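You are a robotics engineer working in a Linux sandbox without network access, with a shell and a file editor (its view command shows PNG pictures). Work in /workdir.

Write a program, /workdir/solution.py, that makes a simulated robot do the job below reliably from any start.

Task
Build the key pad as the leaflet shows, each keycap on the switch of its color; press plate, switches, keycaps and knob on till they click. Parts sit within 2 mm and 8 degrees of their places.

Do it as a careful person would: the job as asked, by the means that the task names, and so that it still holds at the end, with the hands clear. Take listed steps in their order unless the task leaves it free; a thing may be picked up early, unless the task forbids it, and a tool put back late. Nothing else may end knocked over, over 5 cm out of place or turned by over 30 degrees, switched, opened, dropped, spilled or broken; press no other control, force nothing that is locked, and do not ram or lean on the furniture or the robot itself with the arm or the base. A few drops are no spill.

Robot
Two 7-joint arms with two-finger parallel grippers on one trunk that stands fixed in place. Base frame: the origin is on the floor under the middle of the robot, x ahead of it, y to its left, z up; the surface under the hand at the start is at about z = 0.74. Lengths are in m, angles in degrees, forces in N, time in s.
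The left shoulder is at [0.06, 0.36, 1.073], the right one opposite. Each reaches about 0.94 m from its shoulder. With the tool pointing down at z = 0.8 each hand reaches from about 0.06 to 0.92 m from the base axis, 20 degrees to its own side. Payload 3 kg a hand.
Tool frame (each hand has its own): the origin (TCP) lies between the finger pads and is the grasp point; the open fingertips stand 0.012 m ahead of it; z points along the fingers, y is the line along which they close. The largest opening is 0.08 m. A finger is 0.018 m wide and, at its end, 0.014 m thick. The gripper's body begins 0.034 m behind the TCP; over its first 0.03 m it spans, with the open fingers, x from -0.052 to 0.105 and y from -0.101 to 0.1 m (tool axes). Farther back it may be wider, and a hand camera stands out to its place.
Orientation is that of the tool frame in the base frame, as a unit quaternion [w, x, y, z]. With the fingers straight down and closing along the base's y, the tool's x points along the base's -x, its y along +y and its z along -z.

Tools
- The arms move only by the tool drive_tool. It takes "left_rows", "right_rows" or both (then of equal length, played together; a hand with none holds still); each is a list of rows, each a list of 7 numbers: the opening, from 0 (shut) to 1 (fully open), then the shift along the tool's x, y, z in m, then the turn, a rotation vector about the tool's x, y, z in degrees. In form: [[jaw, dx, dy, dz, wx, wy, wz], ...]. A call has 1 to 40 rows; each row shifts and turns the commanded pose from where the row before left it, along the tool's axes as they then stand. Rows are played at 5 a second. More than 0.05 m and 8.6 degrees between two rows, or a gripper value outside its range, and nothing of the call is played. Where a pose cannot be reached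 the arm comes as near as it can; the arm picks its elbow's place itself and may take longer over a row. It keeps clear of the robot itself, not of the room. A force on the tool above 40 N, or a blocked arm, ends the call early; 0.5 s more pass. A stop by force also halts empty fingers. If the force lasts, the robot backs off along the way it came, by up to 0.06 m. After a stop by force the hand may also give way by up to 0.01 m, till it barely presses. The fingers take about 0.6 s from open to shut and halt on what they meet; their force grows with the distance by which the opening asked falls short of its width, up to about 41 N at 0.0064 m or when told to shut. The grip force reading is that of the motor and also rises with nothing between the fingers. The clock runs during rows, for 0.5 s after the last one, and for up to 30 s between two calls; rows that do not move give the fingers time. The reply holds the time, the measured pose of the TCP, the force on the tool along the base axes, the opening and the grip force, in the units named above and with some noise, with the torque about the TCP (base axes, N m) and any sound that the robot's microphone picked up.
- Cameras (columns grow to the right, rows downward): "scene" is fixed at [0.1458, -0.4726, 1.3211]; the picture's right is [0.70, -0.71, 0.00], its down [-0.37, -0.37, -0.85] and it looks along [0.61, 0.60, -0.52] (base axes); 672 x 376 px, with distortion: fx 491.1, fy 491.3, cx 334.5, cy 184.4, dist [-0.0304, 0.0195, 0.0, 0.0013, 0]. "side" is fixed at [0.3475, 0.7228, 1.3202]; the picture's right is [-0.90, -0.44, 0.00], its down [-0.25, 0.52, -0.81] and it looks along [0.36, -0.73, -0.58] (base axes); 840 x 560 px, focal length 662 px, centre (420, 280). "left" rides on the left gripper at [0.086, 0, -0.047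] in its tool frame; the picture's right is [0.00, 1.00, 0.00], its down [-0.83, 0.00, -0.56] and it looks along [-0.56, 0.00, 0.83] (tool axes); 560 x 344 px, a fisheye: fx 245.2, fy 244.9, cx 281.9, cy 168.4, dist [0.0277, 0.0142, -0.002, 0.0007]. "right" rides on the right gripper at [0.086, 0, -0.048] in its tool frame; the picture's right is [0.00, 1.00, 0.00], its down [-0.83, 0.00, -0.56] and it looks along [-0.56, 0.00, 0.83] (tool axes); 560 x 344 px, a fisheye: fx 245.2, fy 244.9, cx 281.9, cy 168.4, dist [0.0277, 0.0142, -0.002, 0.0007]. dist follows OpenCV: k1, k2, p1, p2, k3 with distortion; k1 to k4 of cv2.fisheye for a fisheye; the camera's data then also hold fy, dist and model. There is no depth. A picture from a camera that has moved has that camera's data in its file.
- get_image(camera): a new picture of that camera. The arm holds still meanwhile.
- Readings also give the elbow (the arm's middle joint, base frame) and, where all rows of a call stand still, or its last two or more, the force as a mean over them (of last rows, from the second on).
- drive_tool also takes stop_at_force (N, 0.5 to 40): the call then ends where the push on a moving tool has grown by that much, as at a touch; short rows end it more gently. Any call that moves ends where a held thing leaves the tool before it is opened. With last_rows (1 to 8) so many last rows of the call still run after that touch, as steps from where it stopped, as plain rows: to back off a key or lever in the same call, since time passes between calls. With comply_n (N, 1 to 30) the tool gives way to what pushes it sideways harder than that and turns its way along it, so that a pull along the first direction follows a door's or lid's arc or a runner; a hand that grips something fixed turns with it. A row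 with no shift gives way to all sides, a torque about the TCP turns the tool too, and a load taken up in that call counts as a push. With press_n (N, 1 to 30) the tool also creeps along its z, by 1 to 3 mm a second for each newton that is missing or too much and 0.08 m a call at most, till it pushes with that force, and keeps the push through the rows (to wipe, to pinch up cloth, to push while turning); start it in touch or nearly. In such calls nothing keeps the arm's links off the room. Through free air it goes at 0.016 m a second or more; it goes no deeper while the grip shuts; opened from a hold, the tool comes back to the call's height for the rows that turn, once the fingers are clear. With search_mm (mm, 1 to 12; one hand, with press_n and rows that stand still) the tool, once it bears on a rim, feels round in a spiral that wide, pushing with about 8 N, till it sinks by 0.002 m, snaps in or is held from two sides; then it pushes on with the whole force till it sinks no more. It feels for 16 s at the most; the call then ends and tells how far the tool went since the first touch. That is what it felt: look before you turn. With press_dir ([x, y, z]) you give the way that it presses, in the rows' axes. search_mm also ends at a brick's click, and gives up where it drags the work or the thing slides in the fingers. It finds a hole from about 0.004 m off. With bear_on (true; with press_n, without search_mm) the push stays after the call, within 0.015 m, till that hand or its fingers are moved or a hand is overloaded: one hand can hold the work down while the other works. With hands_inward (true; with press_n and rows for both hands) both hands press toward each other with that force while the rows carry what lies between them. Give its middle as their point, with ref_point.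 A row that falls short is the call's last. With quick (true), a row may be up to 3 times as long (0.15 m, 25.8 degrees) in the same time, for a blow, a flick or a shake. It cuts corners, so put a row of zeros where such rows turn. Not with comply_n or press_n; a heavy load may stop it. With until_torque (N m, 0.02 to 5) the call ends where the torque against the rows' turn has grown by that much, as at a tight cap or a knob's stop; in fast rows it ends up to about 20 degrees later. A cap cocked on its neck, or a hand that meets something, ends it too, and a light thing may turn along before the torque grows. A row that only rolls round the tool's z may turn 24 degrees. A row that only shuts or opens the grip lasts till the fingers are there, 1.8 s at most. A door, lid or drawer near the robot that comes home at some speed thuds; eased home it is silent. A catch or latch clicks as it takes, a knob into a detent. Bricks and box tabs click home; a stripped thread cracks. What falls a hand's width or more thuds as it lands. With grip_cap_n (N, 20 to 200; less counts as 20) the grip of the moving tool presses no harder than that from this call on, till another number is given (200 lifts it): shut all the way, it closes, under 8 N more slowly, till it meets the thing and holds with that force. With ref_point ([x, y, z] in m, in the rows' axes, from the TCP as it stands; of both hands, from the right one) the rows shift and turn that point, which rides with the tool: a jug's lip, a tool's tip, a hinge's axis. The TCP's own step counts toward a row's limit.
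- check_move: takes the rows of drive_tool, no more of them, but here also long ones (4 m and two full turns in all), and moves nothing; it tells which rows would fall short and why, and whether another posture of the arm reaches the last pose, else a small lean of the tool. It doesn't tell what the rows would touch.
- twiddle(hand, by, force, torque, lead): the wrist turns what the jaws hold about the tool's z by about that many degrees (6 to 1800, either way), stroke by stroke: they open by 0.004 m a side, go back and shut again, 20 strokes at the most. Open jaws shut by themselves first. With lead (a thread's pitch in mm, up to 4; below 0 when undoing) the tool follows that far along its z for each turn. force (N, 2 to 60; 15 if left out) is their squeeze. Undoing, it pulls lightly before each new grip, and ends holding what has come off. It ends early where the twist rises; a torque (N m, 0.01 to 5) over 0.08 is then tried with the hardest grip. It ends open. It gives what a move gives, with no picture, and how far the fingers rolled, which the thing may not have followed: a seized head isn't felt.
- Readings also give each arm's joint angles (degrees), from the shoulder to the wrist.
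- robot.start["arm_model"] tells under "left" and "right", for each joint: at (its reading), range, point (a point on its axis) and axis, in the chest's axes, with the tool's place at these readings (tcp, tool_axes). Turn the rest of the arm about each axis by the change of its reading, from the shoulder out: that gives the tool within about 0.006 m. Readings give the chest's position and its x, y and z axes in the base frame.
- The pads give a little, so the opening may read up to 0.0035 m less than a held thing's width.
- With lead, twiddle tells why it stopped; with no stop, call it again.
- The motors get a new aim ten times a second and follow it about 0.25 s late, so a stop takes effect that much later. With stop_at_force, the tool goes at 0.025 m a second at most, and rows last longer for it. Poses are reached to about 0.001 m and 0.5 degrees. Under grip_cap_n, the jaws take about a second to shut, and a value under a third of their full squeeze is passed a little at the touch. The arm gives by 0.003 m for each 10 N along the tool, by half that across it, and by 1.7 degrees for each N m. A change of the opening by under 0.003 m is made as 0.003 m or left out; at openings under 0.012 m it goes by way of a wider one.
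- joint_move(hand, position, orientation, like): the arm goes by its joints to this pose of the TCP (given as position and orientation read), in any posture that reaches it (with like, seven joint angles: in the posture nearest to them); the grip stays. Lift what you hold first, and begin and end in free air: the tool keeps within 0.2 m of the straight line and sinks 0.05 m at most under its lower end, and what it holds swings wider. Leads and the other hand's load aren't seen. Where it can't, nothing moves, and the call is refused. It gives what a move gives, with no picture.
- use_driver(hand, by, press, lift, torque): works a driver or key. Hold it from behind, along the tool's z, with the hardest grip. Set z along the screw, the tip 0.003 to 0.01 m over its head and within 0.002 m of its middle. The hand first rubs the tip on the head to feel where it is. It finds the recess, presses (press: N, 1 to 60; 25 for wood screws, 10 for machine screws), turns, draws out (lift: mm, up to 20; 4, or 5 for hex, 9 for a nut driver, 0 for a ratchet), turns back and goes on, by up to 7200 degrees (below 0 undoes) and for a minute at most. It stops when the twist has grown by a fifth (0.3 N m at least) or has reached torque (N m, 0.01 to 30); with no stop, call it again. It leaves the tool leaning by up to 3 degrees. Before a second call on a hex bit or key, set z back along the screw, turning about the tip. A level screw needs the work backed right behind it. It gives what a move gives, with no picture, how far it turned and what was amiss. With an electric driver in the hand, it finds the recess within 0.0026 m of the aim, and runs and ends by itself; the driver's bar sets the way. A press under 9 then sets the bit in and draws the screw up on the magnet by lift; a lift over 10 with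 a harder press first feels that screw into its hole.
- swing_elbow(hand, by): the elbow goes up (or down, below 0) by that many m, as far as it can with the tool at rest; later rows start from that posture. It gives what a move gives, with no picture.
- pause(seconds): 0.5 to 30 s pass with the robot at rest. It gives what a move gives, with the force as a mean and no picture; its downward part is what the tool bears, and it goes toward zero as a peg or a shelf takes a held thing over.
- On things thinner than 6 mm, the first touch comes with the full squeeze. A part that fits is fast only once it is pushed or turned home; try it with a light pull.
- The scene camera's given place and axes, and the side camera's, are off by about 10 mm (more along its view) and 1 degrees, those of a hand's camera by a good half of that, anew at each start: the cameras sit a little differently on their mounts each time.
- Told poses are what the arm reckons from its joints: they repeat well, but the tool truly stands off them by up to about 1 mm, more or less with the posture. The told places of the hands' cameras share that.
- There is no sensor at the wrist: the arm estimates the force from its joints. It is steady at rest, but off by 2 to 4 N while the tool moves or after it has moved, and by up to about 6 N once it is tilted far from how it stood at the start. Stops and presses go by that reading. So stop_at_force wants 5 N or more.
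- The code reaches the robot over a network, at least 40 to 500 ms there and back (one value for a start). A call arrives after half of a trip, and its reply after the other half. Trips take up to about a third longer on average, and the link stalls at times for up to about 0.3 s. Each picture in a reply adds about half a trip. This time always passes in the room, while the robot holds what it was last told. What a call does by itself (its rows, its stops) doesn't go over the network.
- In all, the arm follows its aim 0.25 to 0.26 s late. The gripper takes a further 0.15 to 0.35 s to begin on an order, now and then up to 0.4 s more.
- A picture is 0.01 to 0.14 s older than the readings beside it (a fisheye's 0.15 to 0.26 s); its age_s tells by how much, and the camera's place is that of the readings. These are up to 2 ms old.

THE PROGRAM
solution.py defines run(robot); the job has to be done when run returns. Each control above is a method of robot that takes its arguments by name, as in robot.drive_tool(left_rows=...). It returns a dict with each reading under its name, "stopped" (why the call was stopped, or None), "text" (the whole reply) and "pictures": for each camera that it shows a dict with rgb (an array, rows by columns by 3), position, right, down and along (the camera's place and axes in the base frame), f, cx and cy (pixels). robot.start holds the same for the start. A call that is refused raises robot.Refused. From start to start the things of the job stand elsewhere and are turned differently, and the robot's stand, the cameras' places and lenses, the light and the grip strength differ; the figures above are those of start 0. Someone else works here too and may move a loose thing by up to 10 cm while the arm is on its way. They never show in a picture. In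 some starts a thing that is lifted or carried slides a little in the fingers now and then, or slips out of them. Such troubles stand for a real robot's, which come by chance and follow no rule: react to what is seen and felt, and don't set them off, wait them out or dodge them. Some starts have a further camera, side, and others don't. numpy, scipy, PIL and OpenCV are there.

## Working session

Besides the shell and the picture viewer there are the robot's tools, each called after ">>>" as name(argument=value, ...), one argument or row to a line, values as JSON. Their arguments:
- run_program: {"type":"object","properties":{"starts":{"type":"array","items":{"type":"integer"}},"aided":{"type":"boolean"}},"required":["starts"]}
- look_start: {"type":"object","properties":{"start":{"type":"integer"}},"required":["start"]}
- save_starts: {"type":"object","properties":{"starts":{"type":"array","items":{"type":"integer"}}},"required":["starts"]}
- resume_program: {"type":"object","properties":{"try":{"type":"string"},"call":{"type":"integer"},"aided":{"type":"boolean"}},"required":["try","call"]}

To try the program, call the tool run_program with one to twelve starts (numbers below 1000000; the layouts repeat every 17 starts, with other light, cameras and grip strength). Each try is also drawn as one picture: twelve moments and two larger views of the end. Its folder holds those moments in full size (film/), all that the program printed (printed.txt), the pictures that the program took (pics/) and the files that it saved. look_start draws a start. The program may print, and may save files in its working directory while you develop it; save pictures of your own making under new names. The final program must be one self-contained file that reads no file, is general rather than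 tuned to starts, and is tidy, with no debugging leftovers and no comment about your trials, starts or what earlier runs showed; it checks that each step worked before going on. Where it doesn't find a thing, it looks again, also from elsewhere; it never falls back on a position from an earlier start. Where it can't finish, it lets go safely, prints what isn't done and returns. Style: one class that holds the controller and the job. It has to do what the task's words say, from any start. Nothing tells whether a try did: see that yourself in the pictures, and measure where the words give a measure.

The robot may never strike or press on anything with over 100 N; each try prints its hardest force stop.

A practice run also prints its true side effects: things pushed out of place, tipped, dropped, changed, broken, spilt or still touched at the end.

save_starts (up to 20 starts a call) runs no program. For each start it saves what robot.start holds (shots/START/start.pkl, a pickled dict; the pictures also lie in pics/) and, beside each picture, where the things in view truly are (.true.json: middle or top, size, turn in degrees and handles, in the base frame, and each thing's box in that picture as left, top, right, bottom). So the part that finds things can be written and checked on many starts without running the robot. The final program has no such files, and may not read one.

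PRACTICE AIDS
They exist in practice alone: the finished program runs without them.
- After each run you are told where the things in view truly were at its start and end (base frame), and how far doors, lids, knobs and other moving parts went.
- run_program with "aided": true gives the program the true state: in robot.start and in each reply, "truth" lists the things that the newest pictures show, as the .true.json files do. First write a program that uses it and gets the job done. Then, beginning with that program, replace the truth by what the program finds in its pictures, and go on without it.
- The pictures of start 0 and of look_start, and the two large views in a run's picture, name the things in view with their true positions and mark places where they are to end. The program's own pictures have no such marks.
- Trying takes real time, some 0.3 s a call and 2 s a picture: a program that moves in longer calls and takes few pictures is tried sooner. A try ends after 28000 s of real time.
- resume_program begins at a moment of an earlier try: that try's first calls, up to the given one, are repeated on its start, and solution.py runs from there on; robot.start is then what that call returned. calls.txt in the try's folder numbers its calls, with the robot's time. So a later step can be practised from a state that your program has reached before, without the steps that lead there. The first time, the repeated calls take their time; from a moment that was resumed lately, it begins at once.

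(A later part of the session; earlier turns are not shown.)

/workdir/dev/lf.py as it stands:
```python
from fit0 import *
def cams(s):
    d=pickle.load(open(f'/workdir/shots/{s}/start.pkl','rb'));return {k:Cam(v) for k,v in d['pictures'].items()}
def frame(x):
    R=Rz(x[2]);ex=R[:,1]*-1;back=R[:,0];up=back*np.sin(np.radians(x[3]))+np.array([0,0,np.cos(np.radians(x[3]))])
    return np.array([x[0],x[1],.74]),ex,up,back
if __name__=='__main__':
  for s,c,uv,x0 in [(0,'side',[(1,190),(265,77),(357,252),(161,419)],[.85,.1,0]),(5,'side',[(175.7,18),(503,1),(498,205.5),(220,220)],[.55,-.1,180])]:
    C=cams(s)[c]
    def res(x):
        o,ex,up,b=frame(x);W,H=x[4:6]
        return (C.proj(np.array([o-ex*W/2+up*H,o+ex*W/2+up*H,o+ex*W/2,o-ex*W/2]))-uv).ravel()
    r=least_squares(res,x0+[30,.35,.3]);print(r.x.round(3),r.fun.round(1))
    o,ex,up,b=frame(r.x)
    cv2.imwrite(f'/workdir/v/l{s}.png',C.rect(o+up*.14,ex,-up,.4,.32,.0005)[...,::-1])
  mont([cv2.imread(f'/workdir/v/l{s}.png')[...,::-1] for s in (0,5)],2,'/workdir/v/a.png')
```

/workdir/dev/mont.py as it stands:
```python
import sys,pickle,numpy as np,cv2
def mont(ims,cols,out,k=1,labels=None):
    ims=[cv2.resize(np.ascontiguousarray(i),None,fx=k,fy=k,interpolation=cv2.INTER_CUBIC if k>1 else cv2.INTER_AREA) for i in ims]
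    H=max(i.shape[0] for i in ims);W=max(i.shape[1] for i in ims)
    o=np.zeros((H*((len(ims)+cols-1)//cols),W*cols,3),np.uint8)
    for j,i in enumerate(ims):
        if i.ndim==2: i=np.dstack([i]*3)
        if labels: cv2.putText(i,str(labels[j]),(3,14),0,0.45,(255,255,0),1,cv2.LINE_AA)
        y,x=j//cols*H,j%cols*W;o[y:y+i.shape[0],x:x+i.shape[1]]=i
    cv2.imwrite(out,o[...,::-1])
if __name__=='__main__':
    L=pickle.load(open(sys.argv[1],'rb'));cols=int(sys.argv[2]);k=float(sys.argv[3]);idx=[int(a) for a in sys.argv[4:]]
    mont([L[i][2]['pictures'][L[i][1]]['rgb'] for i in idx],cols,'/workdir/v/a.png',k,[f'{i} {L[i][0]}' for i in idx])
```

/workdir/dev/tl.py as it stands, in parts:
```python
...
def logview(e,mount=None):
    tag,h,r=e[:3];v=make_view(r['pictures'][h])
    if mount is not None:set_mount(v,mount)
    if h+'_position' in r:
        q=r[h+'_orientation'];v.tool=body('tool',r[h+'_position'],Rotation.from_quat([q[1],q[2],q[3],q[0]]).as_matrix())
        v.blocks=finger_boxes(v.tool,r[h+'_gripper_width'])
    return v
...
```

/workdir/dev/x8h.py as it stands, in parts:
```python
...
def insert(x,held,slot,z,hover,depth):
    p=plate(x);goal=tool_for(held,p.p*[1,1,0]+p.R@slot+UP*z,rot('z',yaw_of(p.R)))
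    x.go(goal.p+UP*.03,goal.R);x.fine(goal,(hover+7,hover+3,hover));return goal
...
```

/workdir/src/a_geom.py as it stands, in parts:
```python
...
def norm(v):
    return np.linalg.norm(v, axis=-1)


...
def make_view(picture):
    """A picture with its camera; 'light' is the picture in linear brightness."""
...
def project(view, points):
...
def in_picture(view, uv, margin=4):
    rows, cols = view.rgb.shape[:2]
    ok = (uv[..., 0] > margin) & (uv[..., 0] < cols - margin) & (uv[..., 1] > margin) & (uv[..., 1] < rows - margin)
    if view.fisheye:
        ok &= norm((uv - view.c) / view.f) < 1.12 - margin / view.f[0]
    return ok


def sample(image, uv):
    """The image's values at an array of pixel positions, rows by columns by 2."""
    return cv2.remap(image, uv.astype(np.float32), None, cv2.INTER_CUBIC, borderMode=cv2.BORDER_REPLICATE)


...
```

View /workdir/v/a.png

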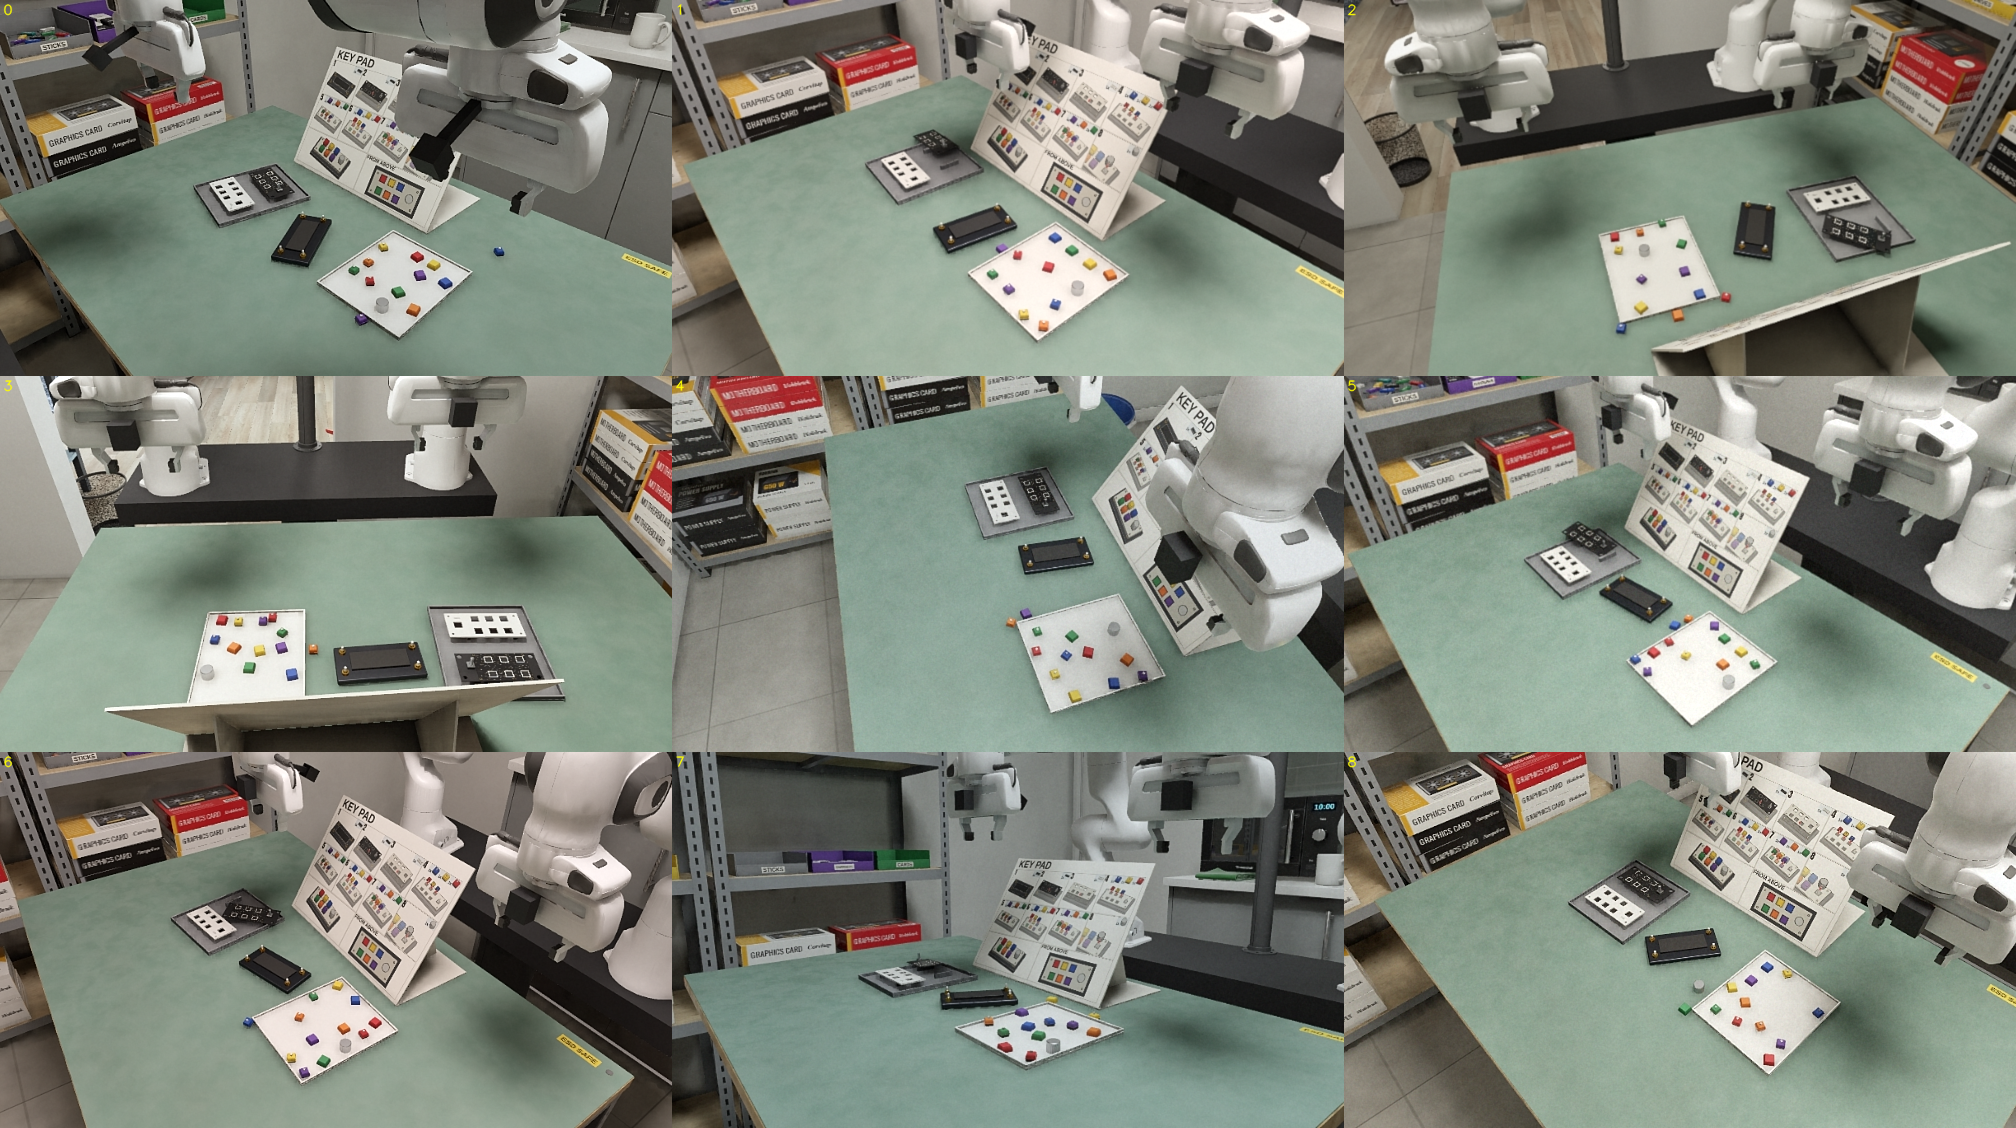

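View /workdir/v/b.png

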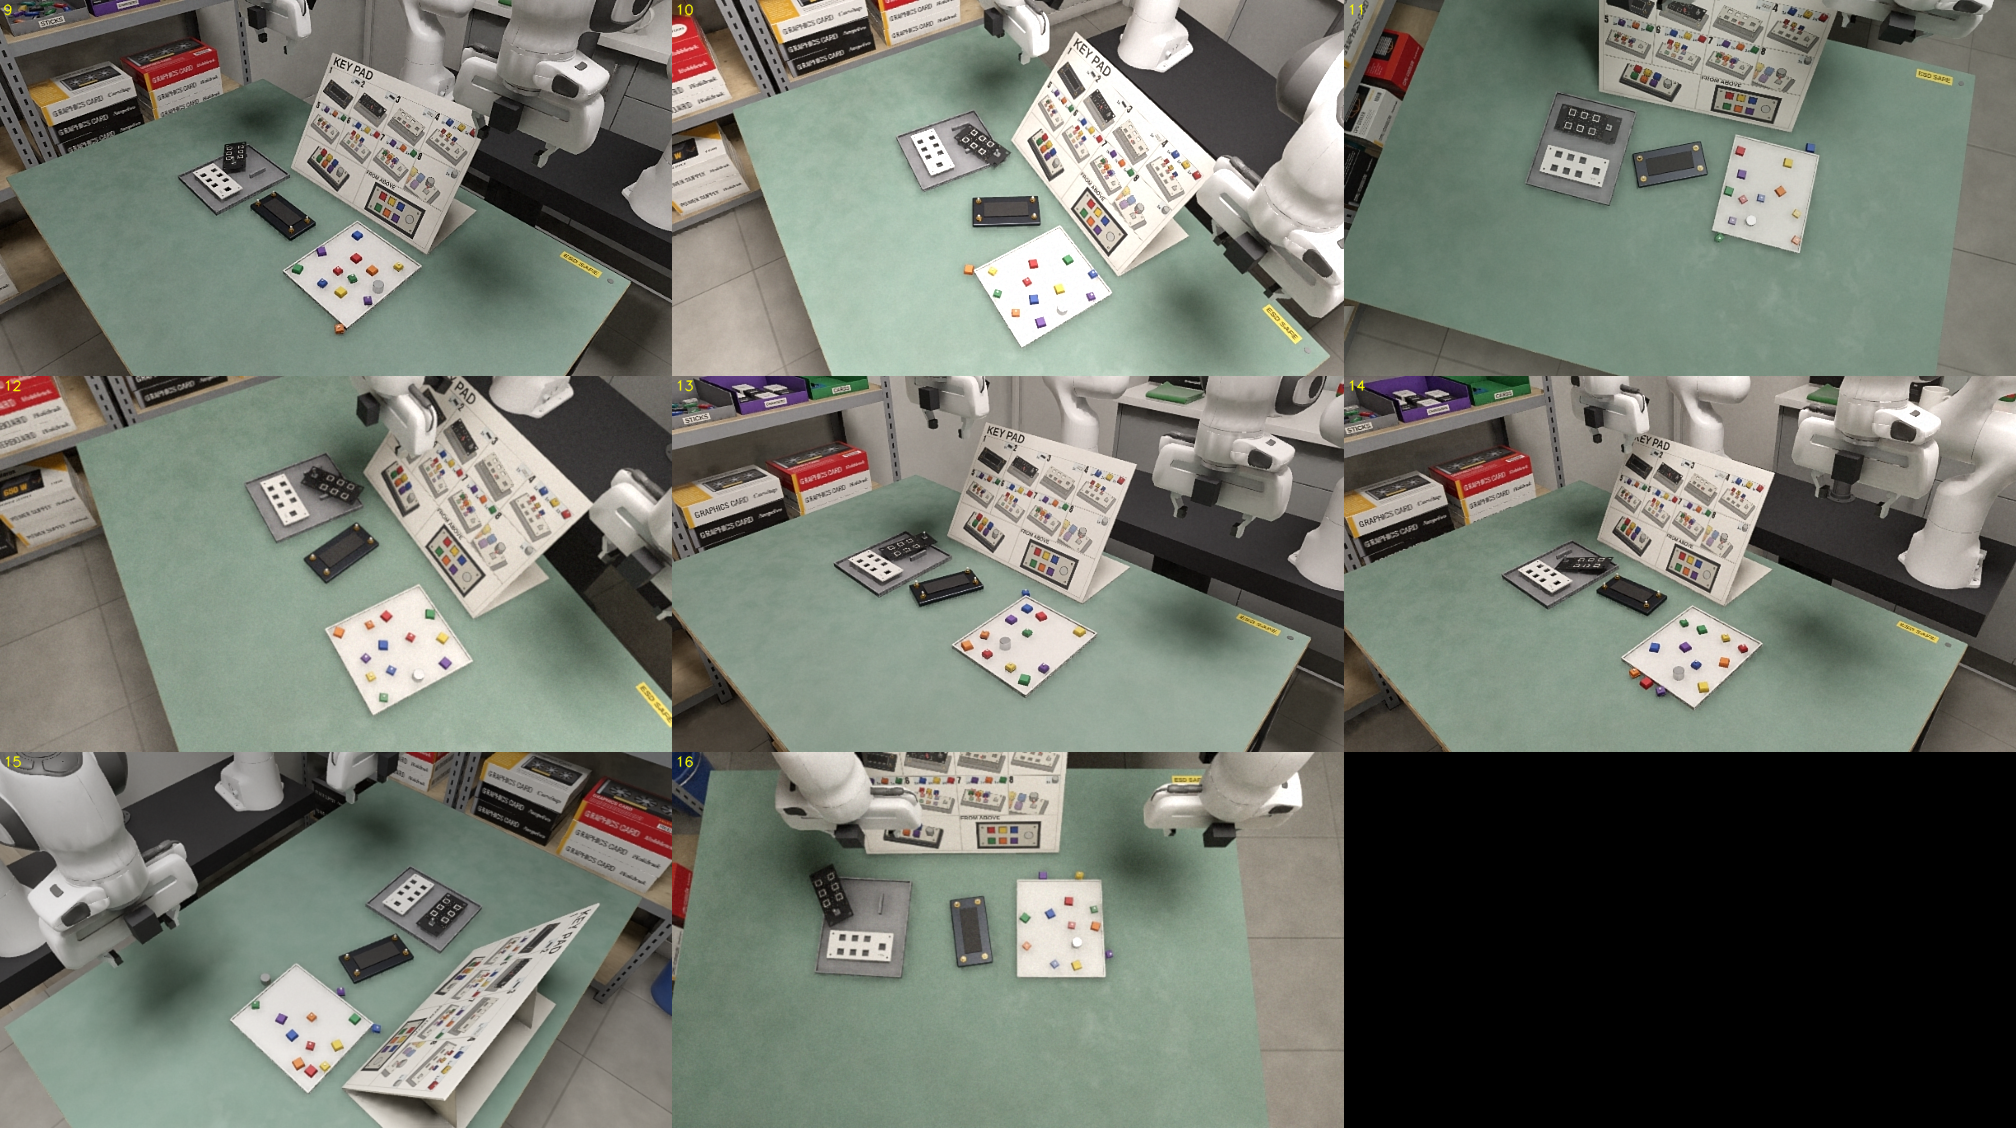

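```bash
cd /workdir; python3 - <<'E'
import sys;sys.path.insert(0,'dev')
from tl import *
S=[pickle.load(open(f'shots/{i}/start.pkl','rb')) for i in range(17)]
mont([S[i]['pictures'][h]['rgb'] for i in (0,1,2,3,4,5,7,15) for h in ('left','right')],4,'v/a.png',.9,[f'{i}{h}' for i in (0,1,2,3,4,5,7,15) for h in 'LR'])
for i in range(17):
    T={}
    for f in glob.glob(f'shots/{i}/pics/*.true.json'):
        for t in json.load(open(f))['things']: T[t['name']]=t
    b=T['pad base'];d=T['pad circuit board'];p=T['switch plate']
    P=np.array([t['centre'][:2] for n,t in T.items() if n not in('pad base','pad circuit board','switch plate')])
    h=np.sign(b['centre'][1])
    rs=lambda s:norm(P-[.06,.36*s])
    print(i,'base',b['centre'][:2],b['yaw'],'board',d['centre'][:2],d['yaw'],d['tilt'],'plate',p['centre'][:2],p['yaw'],'r base %.3f/%.3f'%(norm(np.array(b['centre'][:2])-[.06,.36*h]),norm(np.array(b['centre'][:2])-[.06,-.36*h])),'far for builder',(rs(h)>.77).sum(),'%.3f'%rs(h).max(),'far for both',((rs(1)>.77)&(rs(-1)>.77)).sum(),'%.3f'%np.minimum(rs(1),rs(-1)).max(),len(P))
E
```

```text
0 base [0.651, 0.102] -152.0 board [0.735, 0.304] -105.0 0 plate [0.643, 0.328] -105.0 r base 0.645/0.750 far for builder 8 0.988 far for both 1 0.840 13
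1 base [0.735, -0.081] -10.0 board [0.626, -0.395] 86.0 7 plate [0.745, -0.33] 86.0 r base 0.730/0.806 far for builder 8 0.904 far for both 3 0.794 13
2 base [0.667, 0.123] -30.0 board [0.745, 0.308] 49.0 4 plate [0.64, 0.329] -91.0 r base 0.652/0.776 far for builder 8 0.923 far for both 3 0.821 13
3 base [0.72, 0.118] -87.0 board [0.746, 0.308] -92.0 0 plate [0.651, 0.312] -92.0 r base 0.703/0.815 far for builder 5 0.852 far for both 0 0.757 13
4 base [0.637, -0.224] 172.0 board [0.61, -0.404] 89.0 0 plate [0.705, -0.405] 89.0 r base 0.593/0.821 far for builder 2 0.786 far for both 0 0.767 13
5 base [0.648, -0.075] 101.0 board [0.608, -0.315] 104.0 10 plate [0.705, -0.265] 90.0 r base 0.653/0.731 far for builder 7 0.832 far for both 0 0.751 13
6 base [0.71, -0.095] -74.0 board [0.661, -0.295] 135.0 4 plate [0.757, -0.317] 97.0 r base 0.702/0.793 far for builder 9 0.910 far for both 2 0.841 13
7 base [0.696, -0.146] -29.0 board [0.647, -0.447] -102.0 7 plate [0.755, -0.365] 90.0 r base 0.671/0.813 far for builder 6 0.877 far for both 4 0.795 13
8 base [0.67, -0.168] -34.0 board [0.604, -0.359] 94.0 0 plate [0.699, -0.352] 94.0 r base 0.640/0.807 far for builder 5 0.834 far for both 1 0.775 13
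9 base [0.714, -0.223] -90.0 board [0.667, -0.479] 55.0 7 plate [0.758, -0.416] 89.0 r base 0.668/0.876 far for builder 6 0.882 far for both 4 0.817 13
10 base [0.686, -0.084] 152.0 board [0.641, -0.27] 109.0 4 plate [0.752, -0.312] 86.0 r base 0.684/0.767 far for builder 10 0.876 far for both 3 0.841 13
11 base [0.704, -0.112] -64.0 board [0.664, -0.3] 90.0 0 plate [0.759, -0.299] 90.0 r base 0.690/0.798 far for builder 8 0.905 far for both 3 0.837 13
12 base [0.705, -0.133] 12.0 board [0.643, -0.295] -56.0 0 plate [0.755, -0.307] 90.0 r base 0.684/0.812 far for builder 10 0.896 far for both 1 0.809 13
13 base [0.698, -0.241] 159.0 board [0.651, -0.433] 173.0 4 plate [0.759, -0.415] 91.0 r base 0.649/0.876 far for builder 5 0.843 far for both 4 0.801 13
14 base [0.613, -0.122] -83.0 board [0.61, -0.29] -60.0 10 plate [0.705, -0.315] 90.0 r base 0.602/0.734 far for builder 7 0.861 far for both 1 0.779 13
15 base [0.701, 0.12] -111.0 board [0.74, 0.315] -90.0 0 plate [0.645, 0.315] -90.0 r base 0.684/0.801 far for builder 9 0.877 far for both 2 0.824 13
16 base [0.669, -0.141] -172.0 board [0.592, -0.442] 26.0 7 plate [0.703, -0.368] 87.0 r base 0.647/0.789 far for builder 4 0.829 far for both 0 0.754 13
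```

View /workdir/v/a.png

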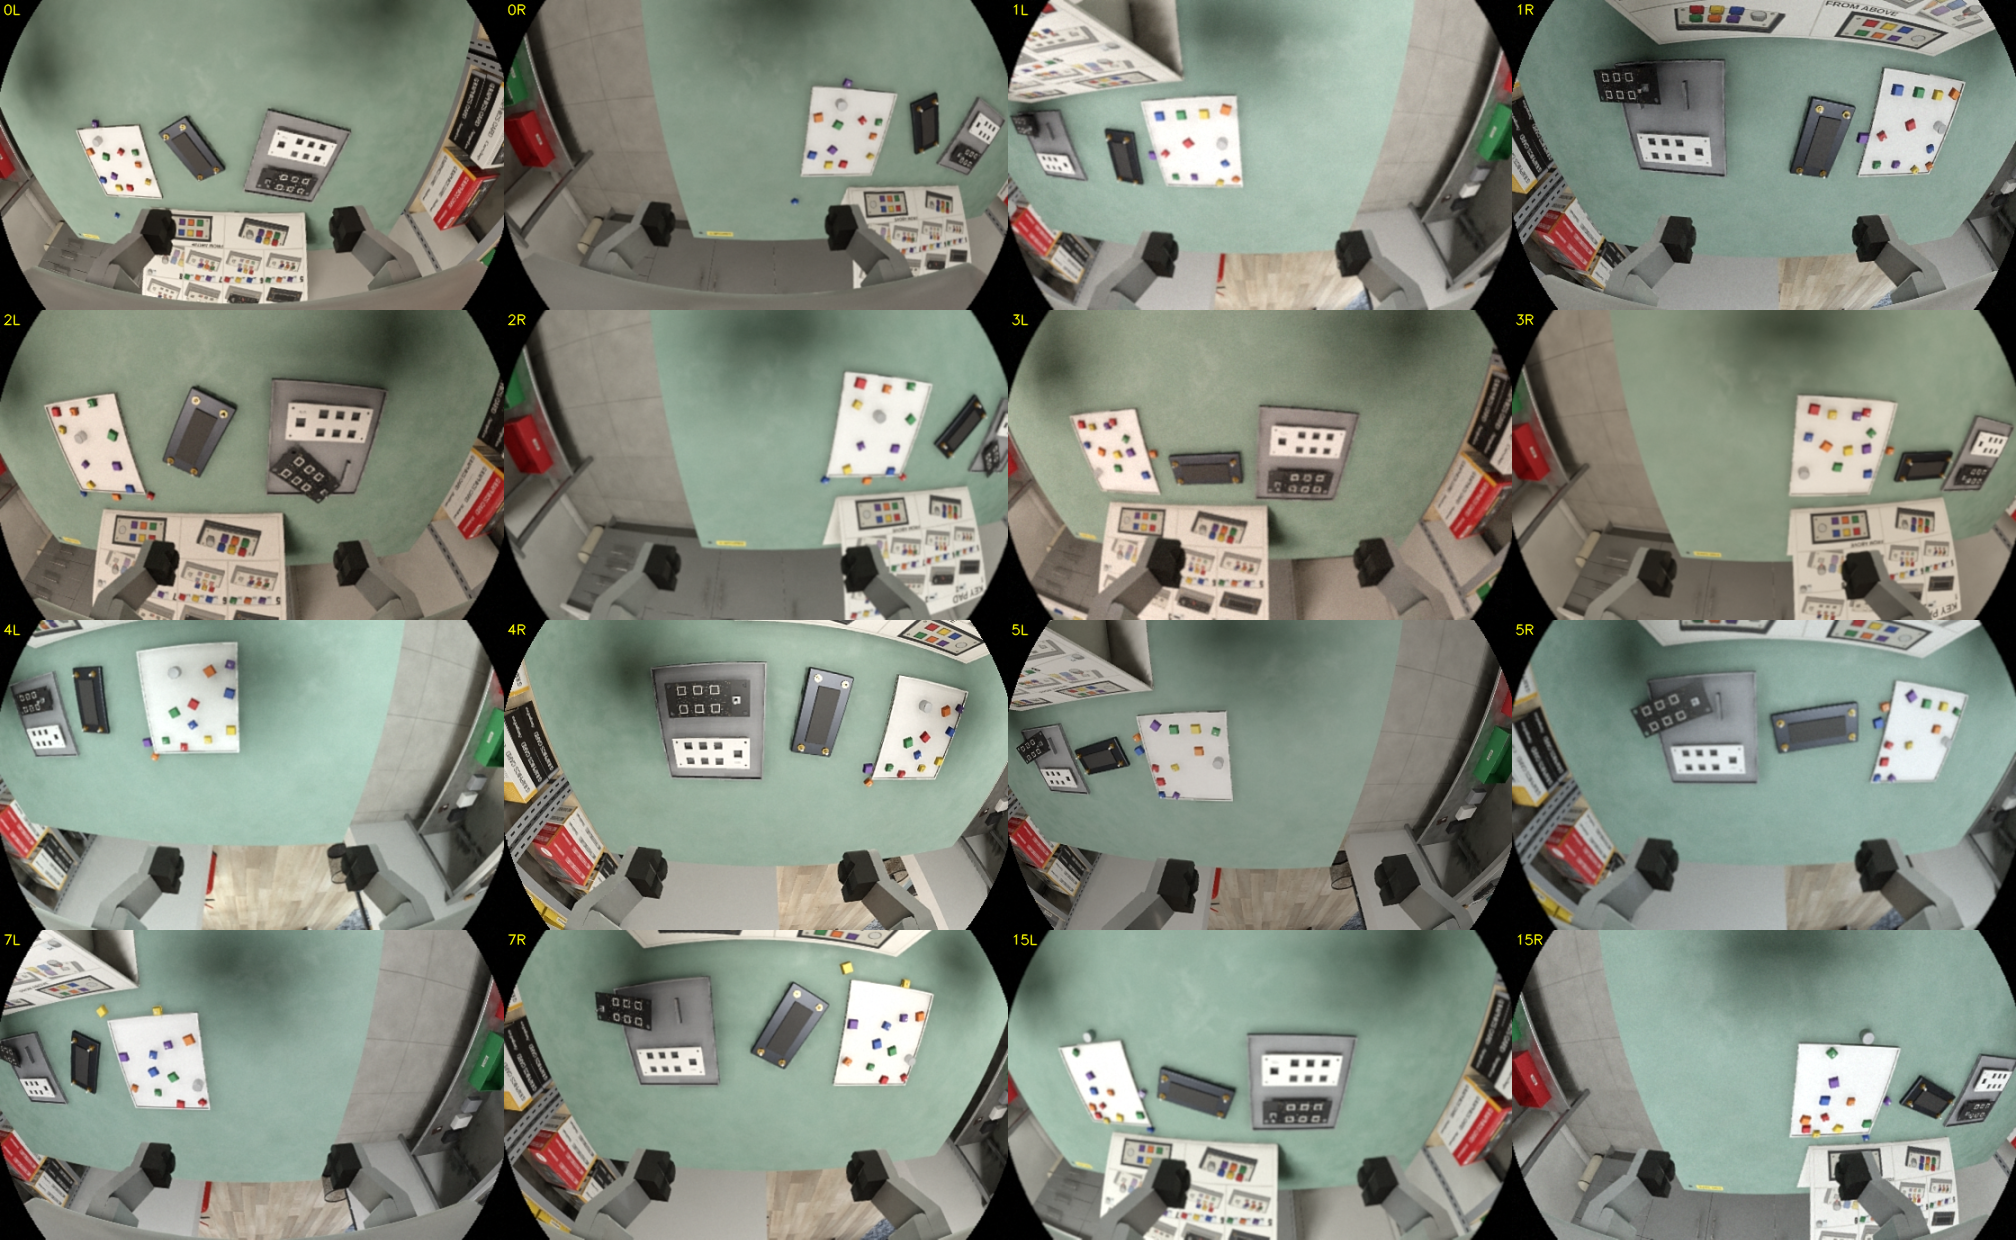

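```bash
cd /workdir
cd dev; python3 lf.py; cd ..; python3 - <<'E'
import sys;sys.path.insert(0,'dev')
from tl import *
for r in ('003','004'):
    L=pickle.load(open(f'runs/{r}_start3/log.pkl','rb'));print(r,[(i,e[0],e[1]) for i,e in enumerate(L)])
E
```

```text
[ 0.841  0.17  -3.659 29.409  0.41   0.299] [ 0.4  0.4 -0.5 -0.7  0.5  0.3 -0.4 -0.1]
[ 4.85000e-01 -9.00000e-02  1.79892e+02  2.94020e+01  4.20000e-01
  3.01000e-01] [ 0.3 -0.4  0.5  0.3 -0.6 -0.7 -0.3  0.8]
003 [(0, 'pad base', 'left'), (1, 'pad base', 'left'), (2, 'pad base', 'left'), (3, 'pad base', 'left'), (4, 'pad base', 'left'), (5, 'pad base', 'left'), (6, 'pad base', 'left'), (7, 'pad circuit board', 'left'), (8, 'pad circuit board', 'left'), (9, 'pad circuit board', 'left'), (10, 'pad circuit board', 'left'), (11, 'pad circuit board', 'left'), (12, 'switch plate', 'left'), (13, 'switch plate', 'left'), (14, 'switch plate', 'left'), (15, 'switch plate', 'left'), (16, 'switch plate', 'left'), (17, 'green switch', 'right'), (18, 'green switch', 'right'), (19, 'green switch', 'right'), (20, 'green switch', 'right'), (21, 'green switch', 'right'), (22, 'yellow keycap', 'right'), (23, 'yellow keycap', 'right'), (24, 'yellow keycap', 'right'), (25, 'yellow keycap', 'right'), (26, 'yellow keycap', 'right'), (27, 'volume knob', 'right'), (28, 'volume knob', 'right'), (29, 'volume knob', 'right'), (30, 'volume knob', 'right'), (31, 'volume knob', 'right')]
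004 [(0, 'plate', 'left'), (1, 'plate', 'left'), (2, 'plate', 'left'), (3, 'plate', 'left'), (4, 'plate', 'left'), (5, 'plate', 'left'), (6, 'plate', 'left'), (7, 'plate', 'left'), (8, 'plate', 'left'), (9, 'shut', 'left'), (10, 'green switch', 'left'), (11, 'green switch', 'left'), (12, 'green switch', 'left'), (13, 'green switch', 'left'), (14, 'green switch', 'left'), (15, 'green switch over', 'left'), (16, 'green switch at', 'left'), (17, 'green switch grip', 'left'), (18, 'green switch up', 'left'), (19, 'yellow keycap', 'left'), (20, 'yellow keycap', 'left'), (21, 'yellow keycap', 'left'), (22, 'yellow keycap', 'left'), (23, 'yellow keycap', 'left'), (24, 'yellow keycap over', 'left'), (25, 'yellow keycap at', 'left'), (26, 'yellow keycap grip', 'left'), (27, 'yellow keycap up', 'left')]
```

View /workdir/v/a.png

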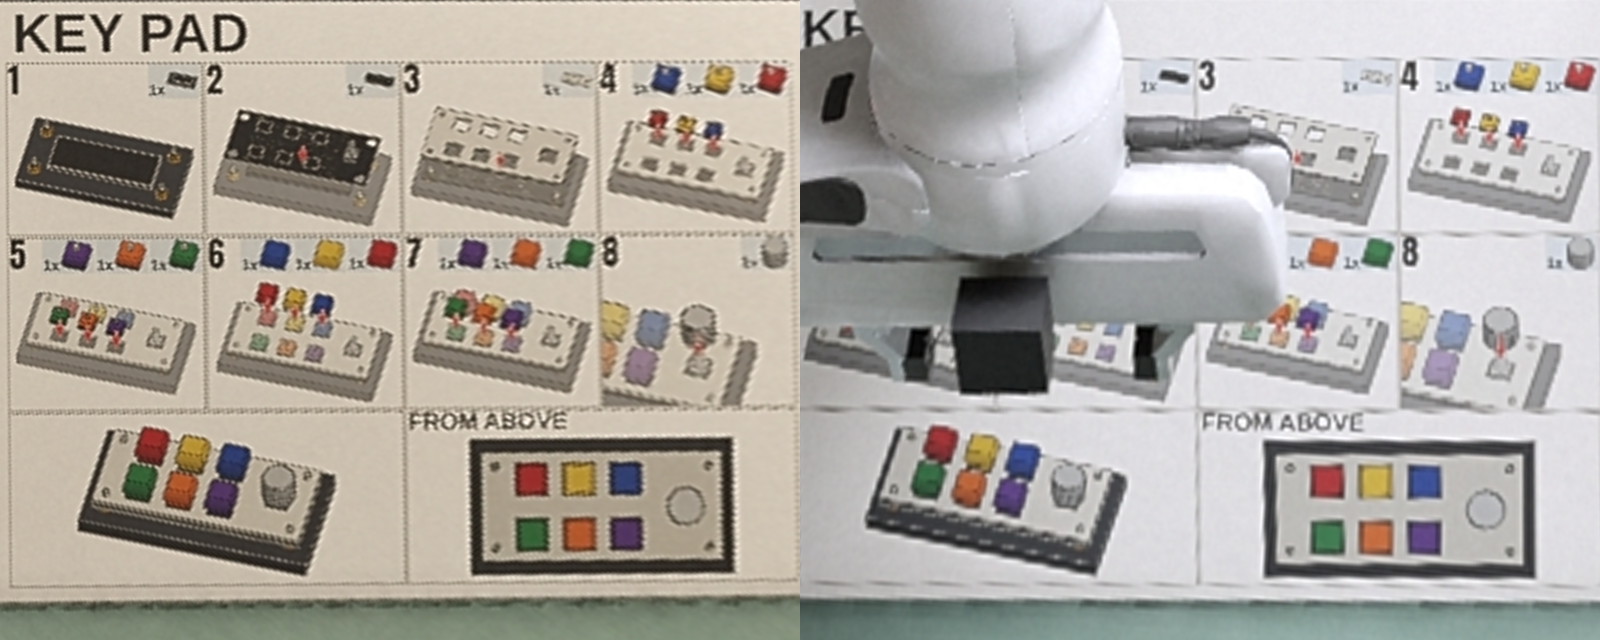

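```bash
cd /workdir; python3 dev/mont.py runs/003_start3/log.pkl 3 1.15 0 1 3 7 9 12 17 27 29
```

```text
(no output)
```

View /workdir/v/a.png

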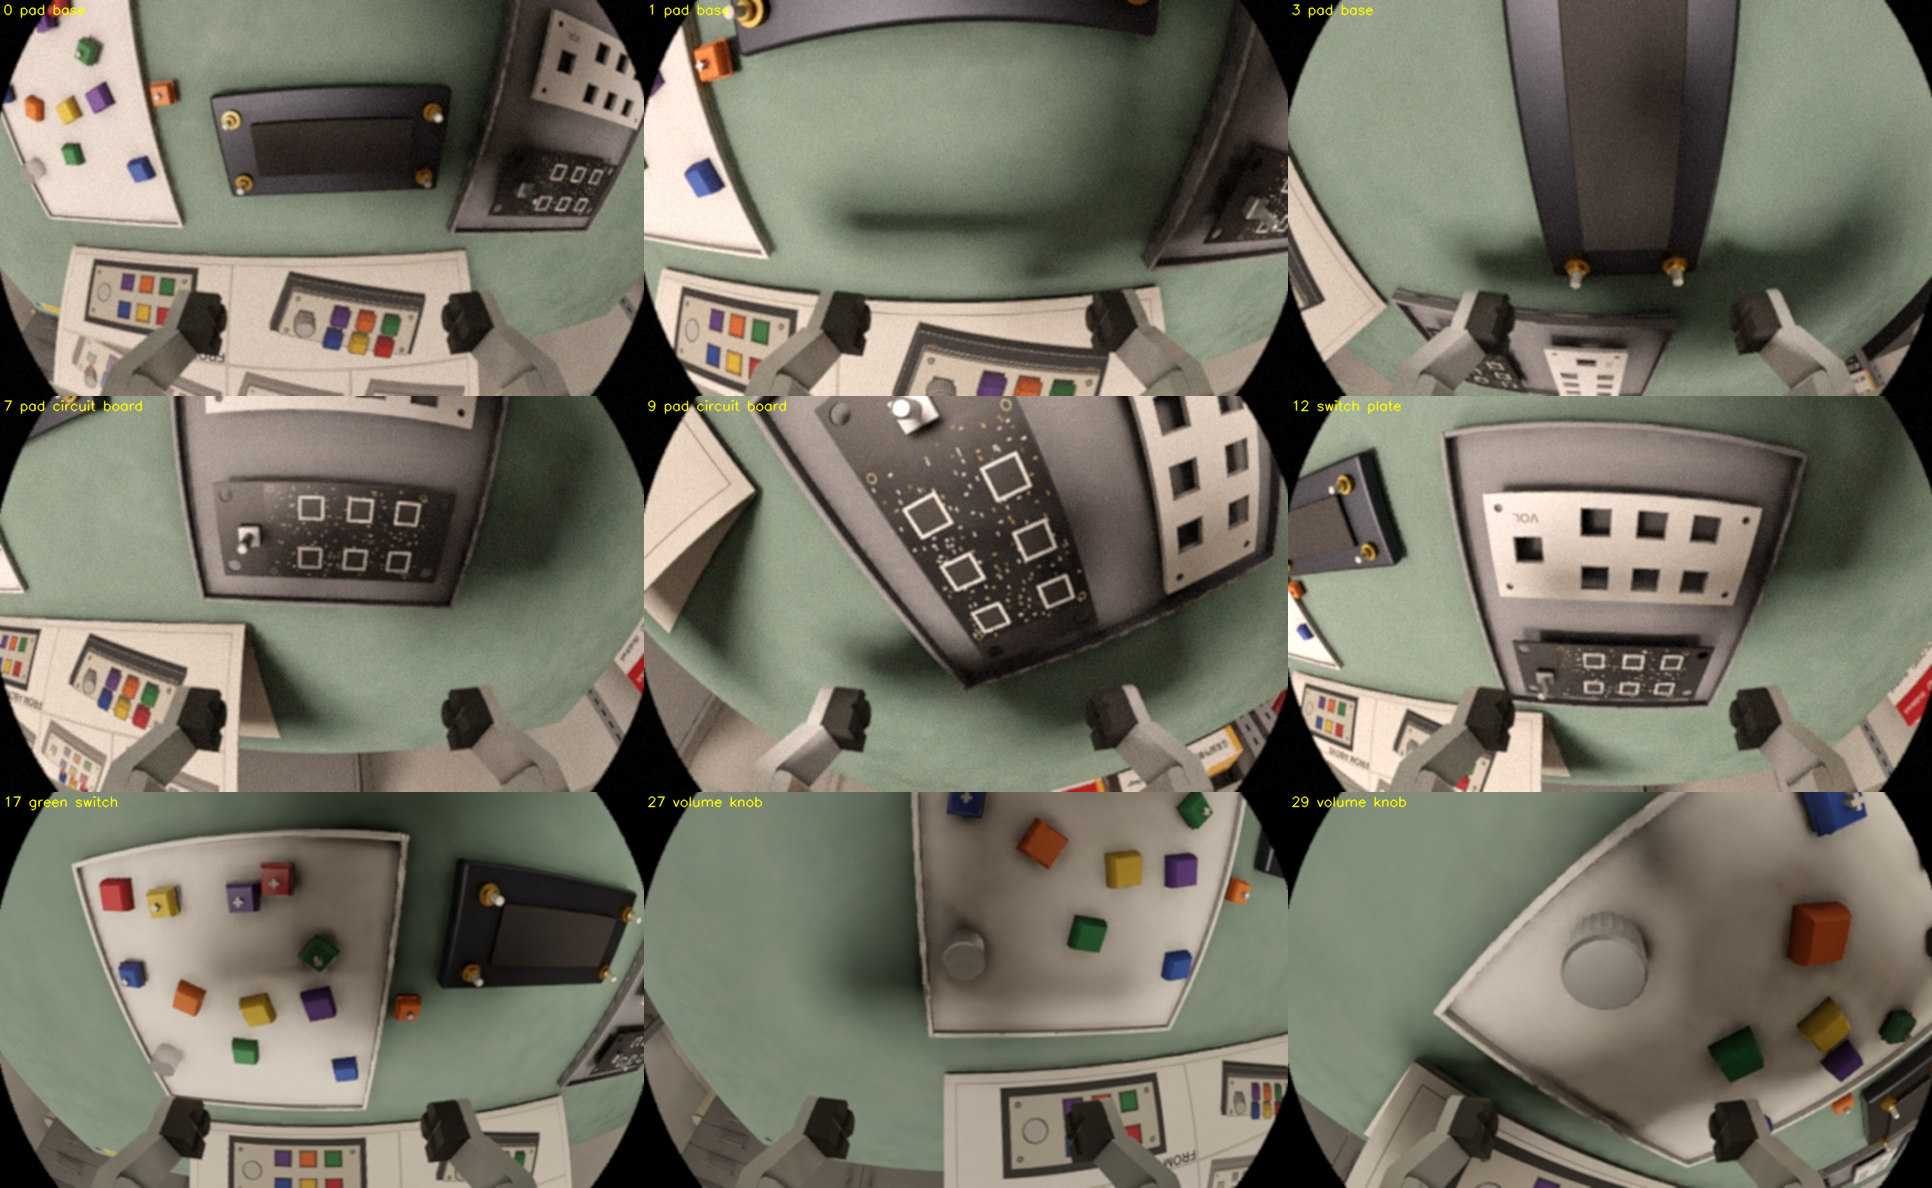

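```bash
cd /workdir; cat >> dev/tl.py <<'E'
M3=np.array([-4.899e-3,-1.869e-3,5.58e-3,*np.radians([-0.304,0.303,-0.637])])
def rect(v,c,size,cell,z,g=.7):
    n=(np.array(size)/cell).astype(int);X,Y=np.meshgrid(c[0]+(np.arange(n[0])-n[0]/2)*cell,c[1]-(np.arange(n[1])-n[1]/2)*cell)
    uv=project(v,np.dstack([X,Y,X*0+z]));return (255*np.clip(sample(v.rgb,uv),0,1)**g*in_picture(v,uv)[...,None]).astype(np.uint8)
def truths(files):
    T={}
    for f in files:
        for t in json.load(open(f))['things']: T[t['name']]=t
    return T
def start(i):
    s=pickle.load(open(f'/workdir/shots/{i}/start.pkl','rb'));V={}
    for c,p in s['pictures'].items():
        V[c]=logview(('',c,s)) if c in('left','right') else make_view(p)
    return s,V,truths(glob.glob(f'/workdir/shots/{i}/pics/*.true.json'))
E
python3 - <<'E'
import sys;sys.path.insert(0,'dev')
from tl import *
L=pickle.load(open('runs/003_start3/log.pkl','rb'));L4=pickle.load(open('runs/004_start3/log.pkl','rb'))
ims=[rect(logview(L[12],M3),(.70,.31),(.28,.24),.0004,.7495),rect(logview(L4[10],M3),(.70,-.07),(.28,.24),.0004,.7495)]
s,V,T=start(1);ims.append(rect(V['right'],(.69,-.33),(.28,.24),.0004,.7495));ims.append(rect(V['left'],(.72,.1),(.28,.24),.0004,.7495))
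s,V,T=start(16);ims.append(rect(V['right'],(.66,-.37),(.28,.24),.0004,.7495));ims.append(rect(V['left'],(.66,.04),(.28,.24),.0004,.7495))
mont(ims,3,'v/a.png',.95)
E
```

```text
(no output)
```

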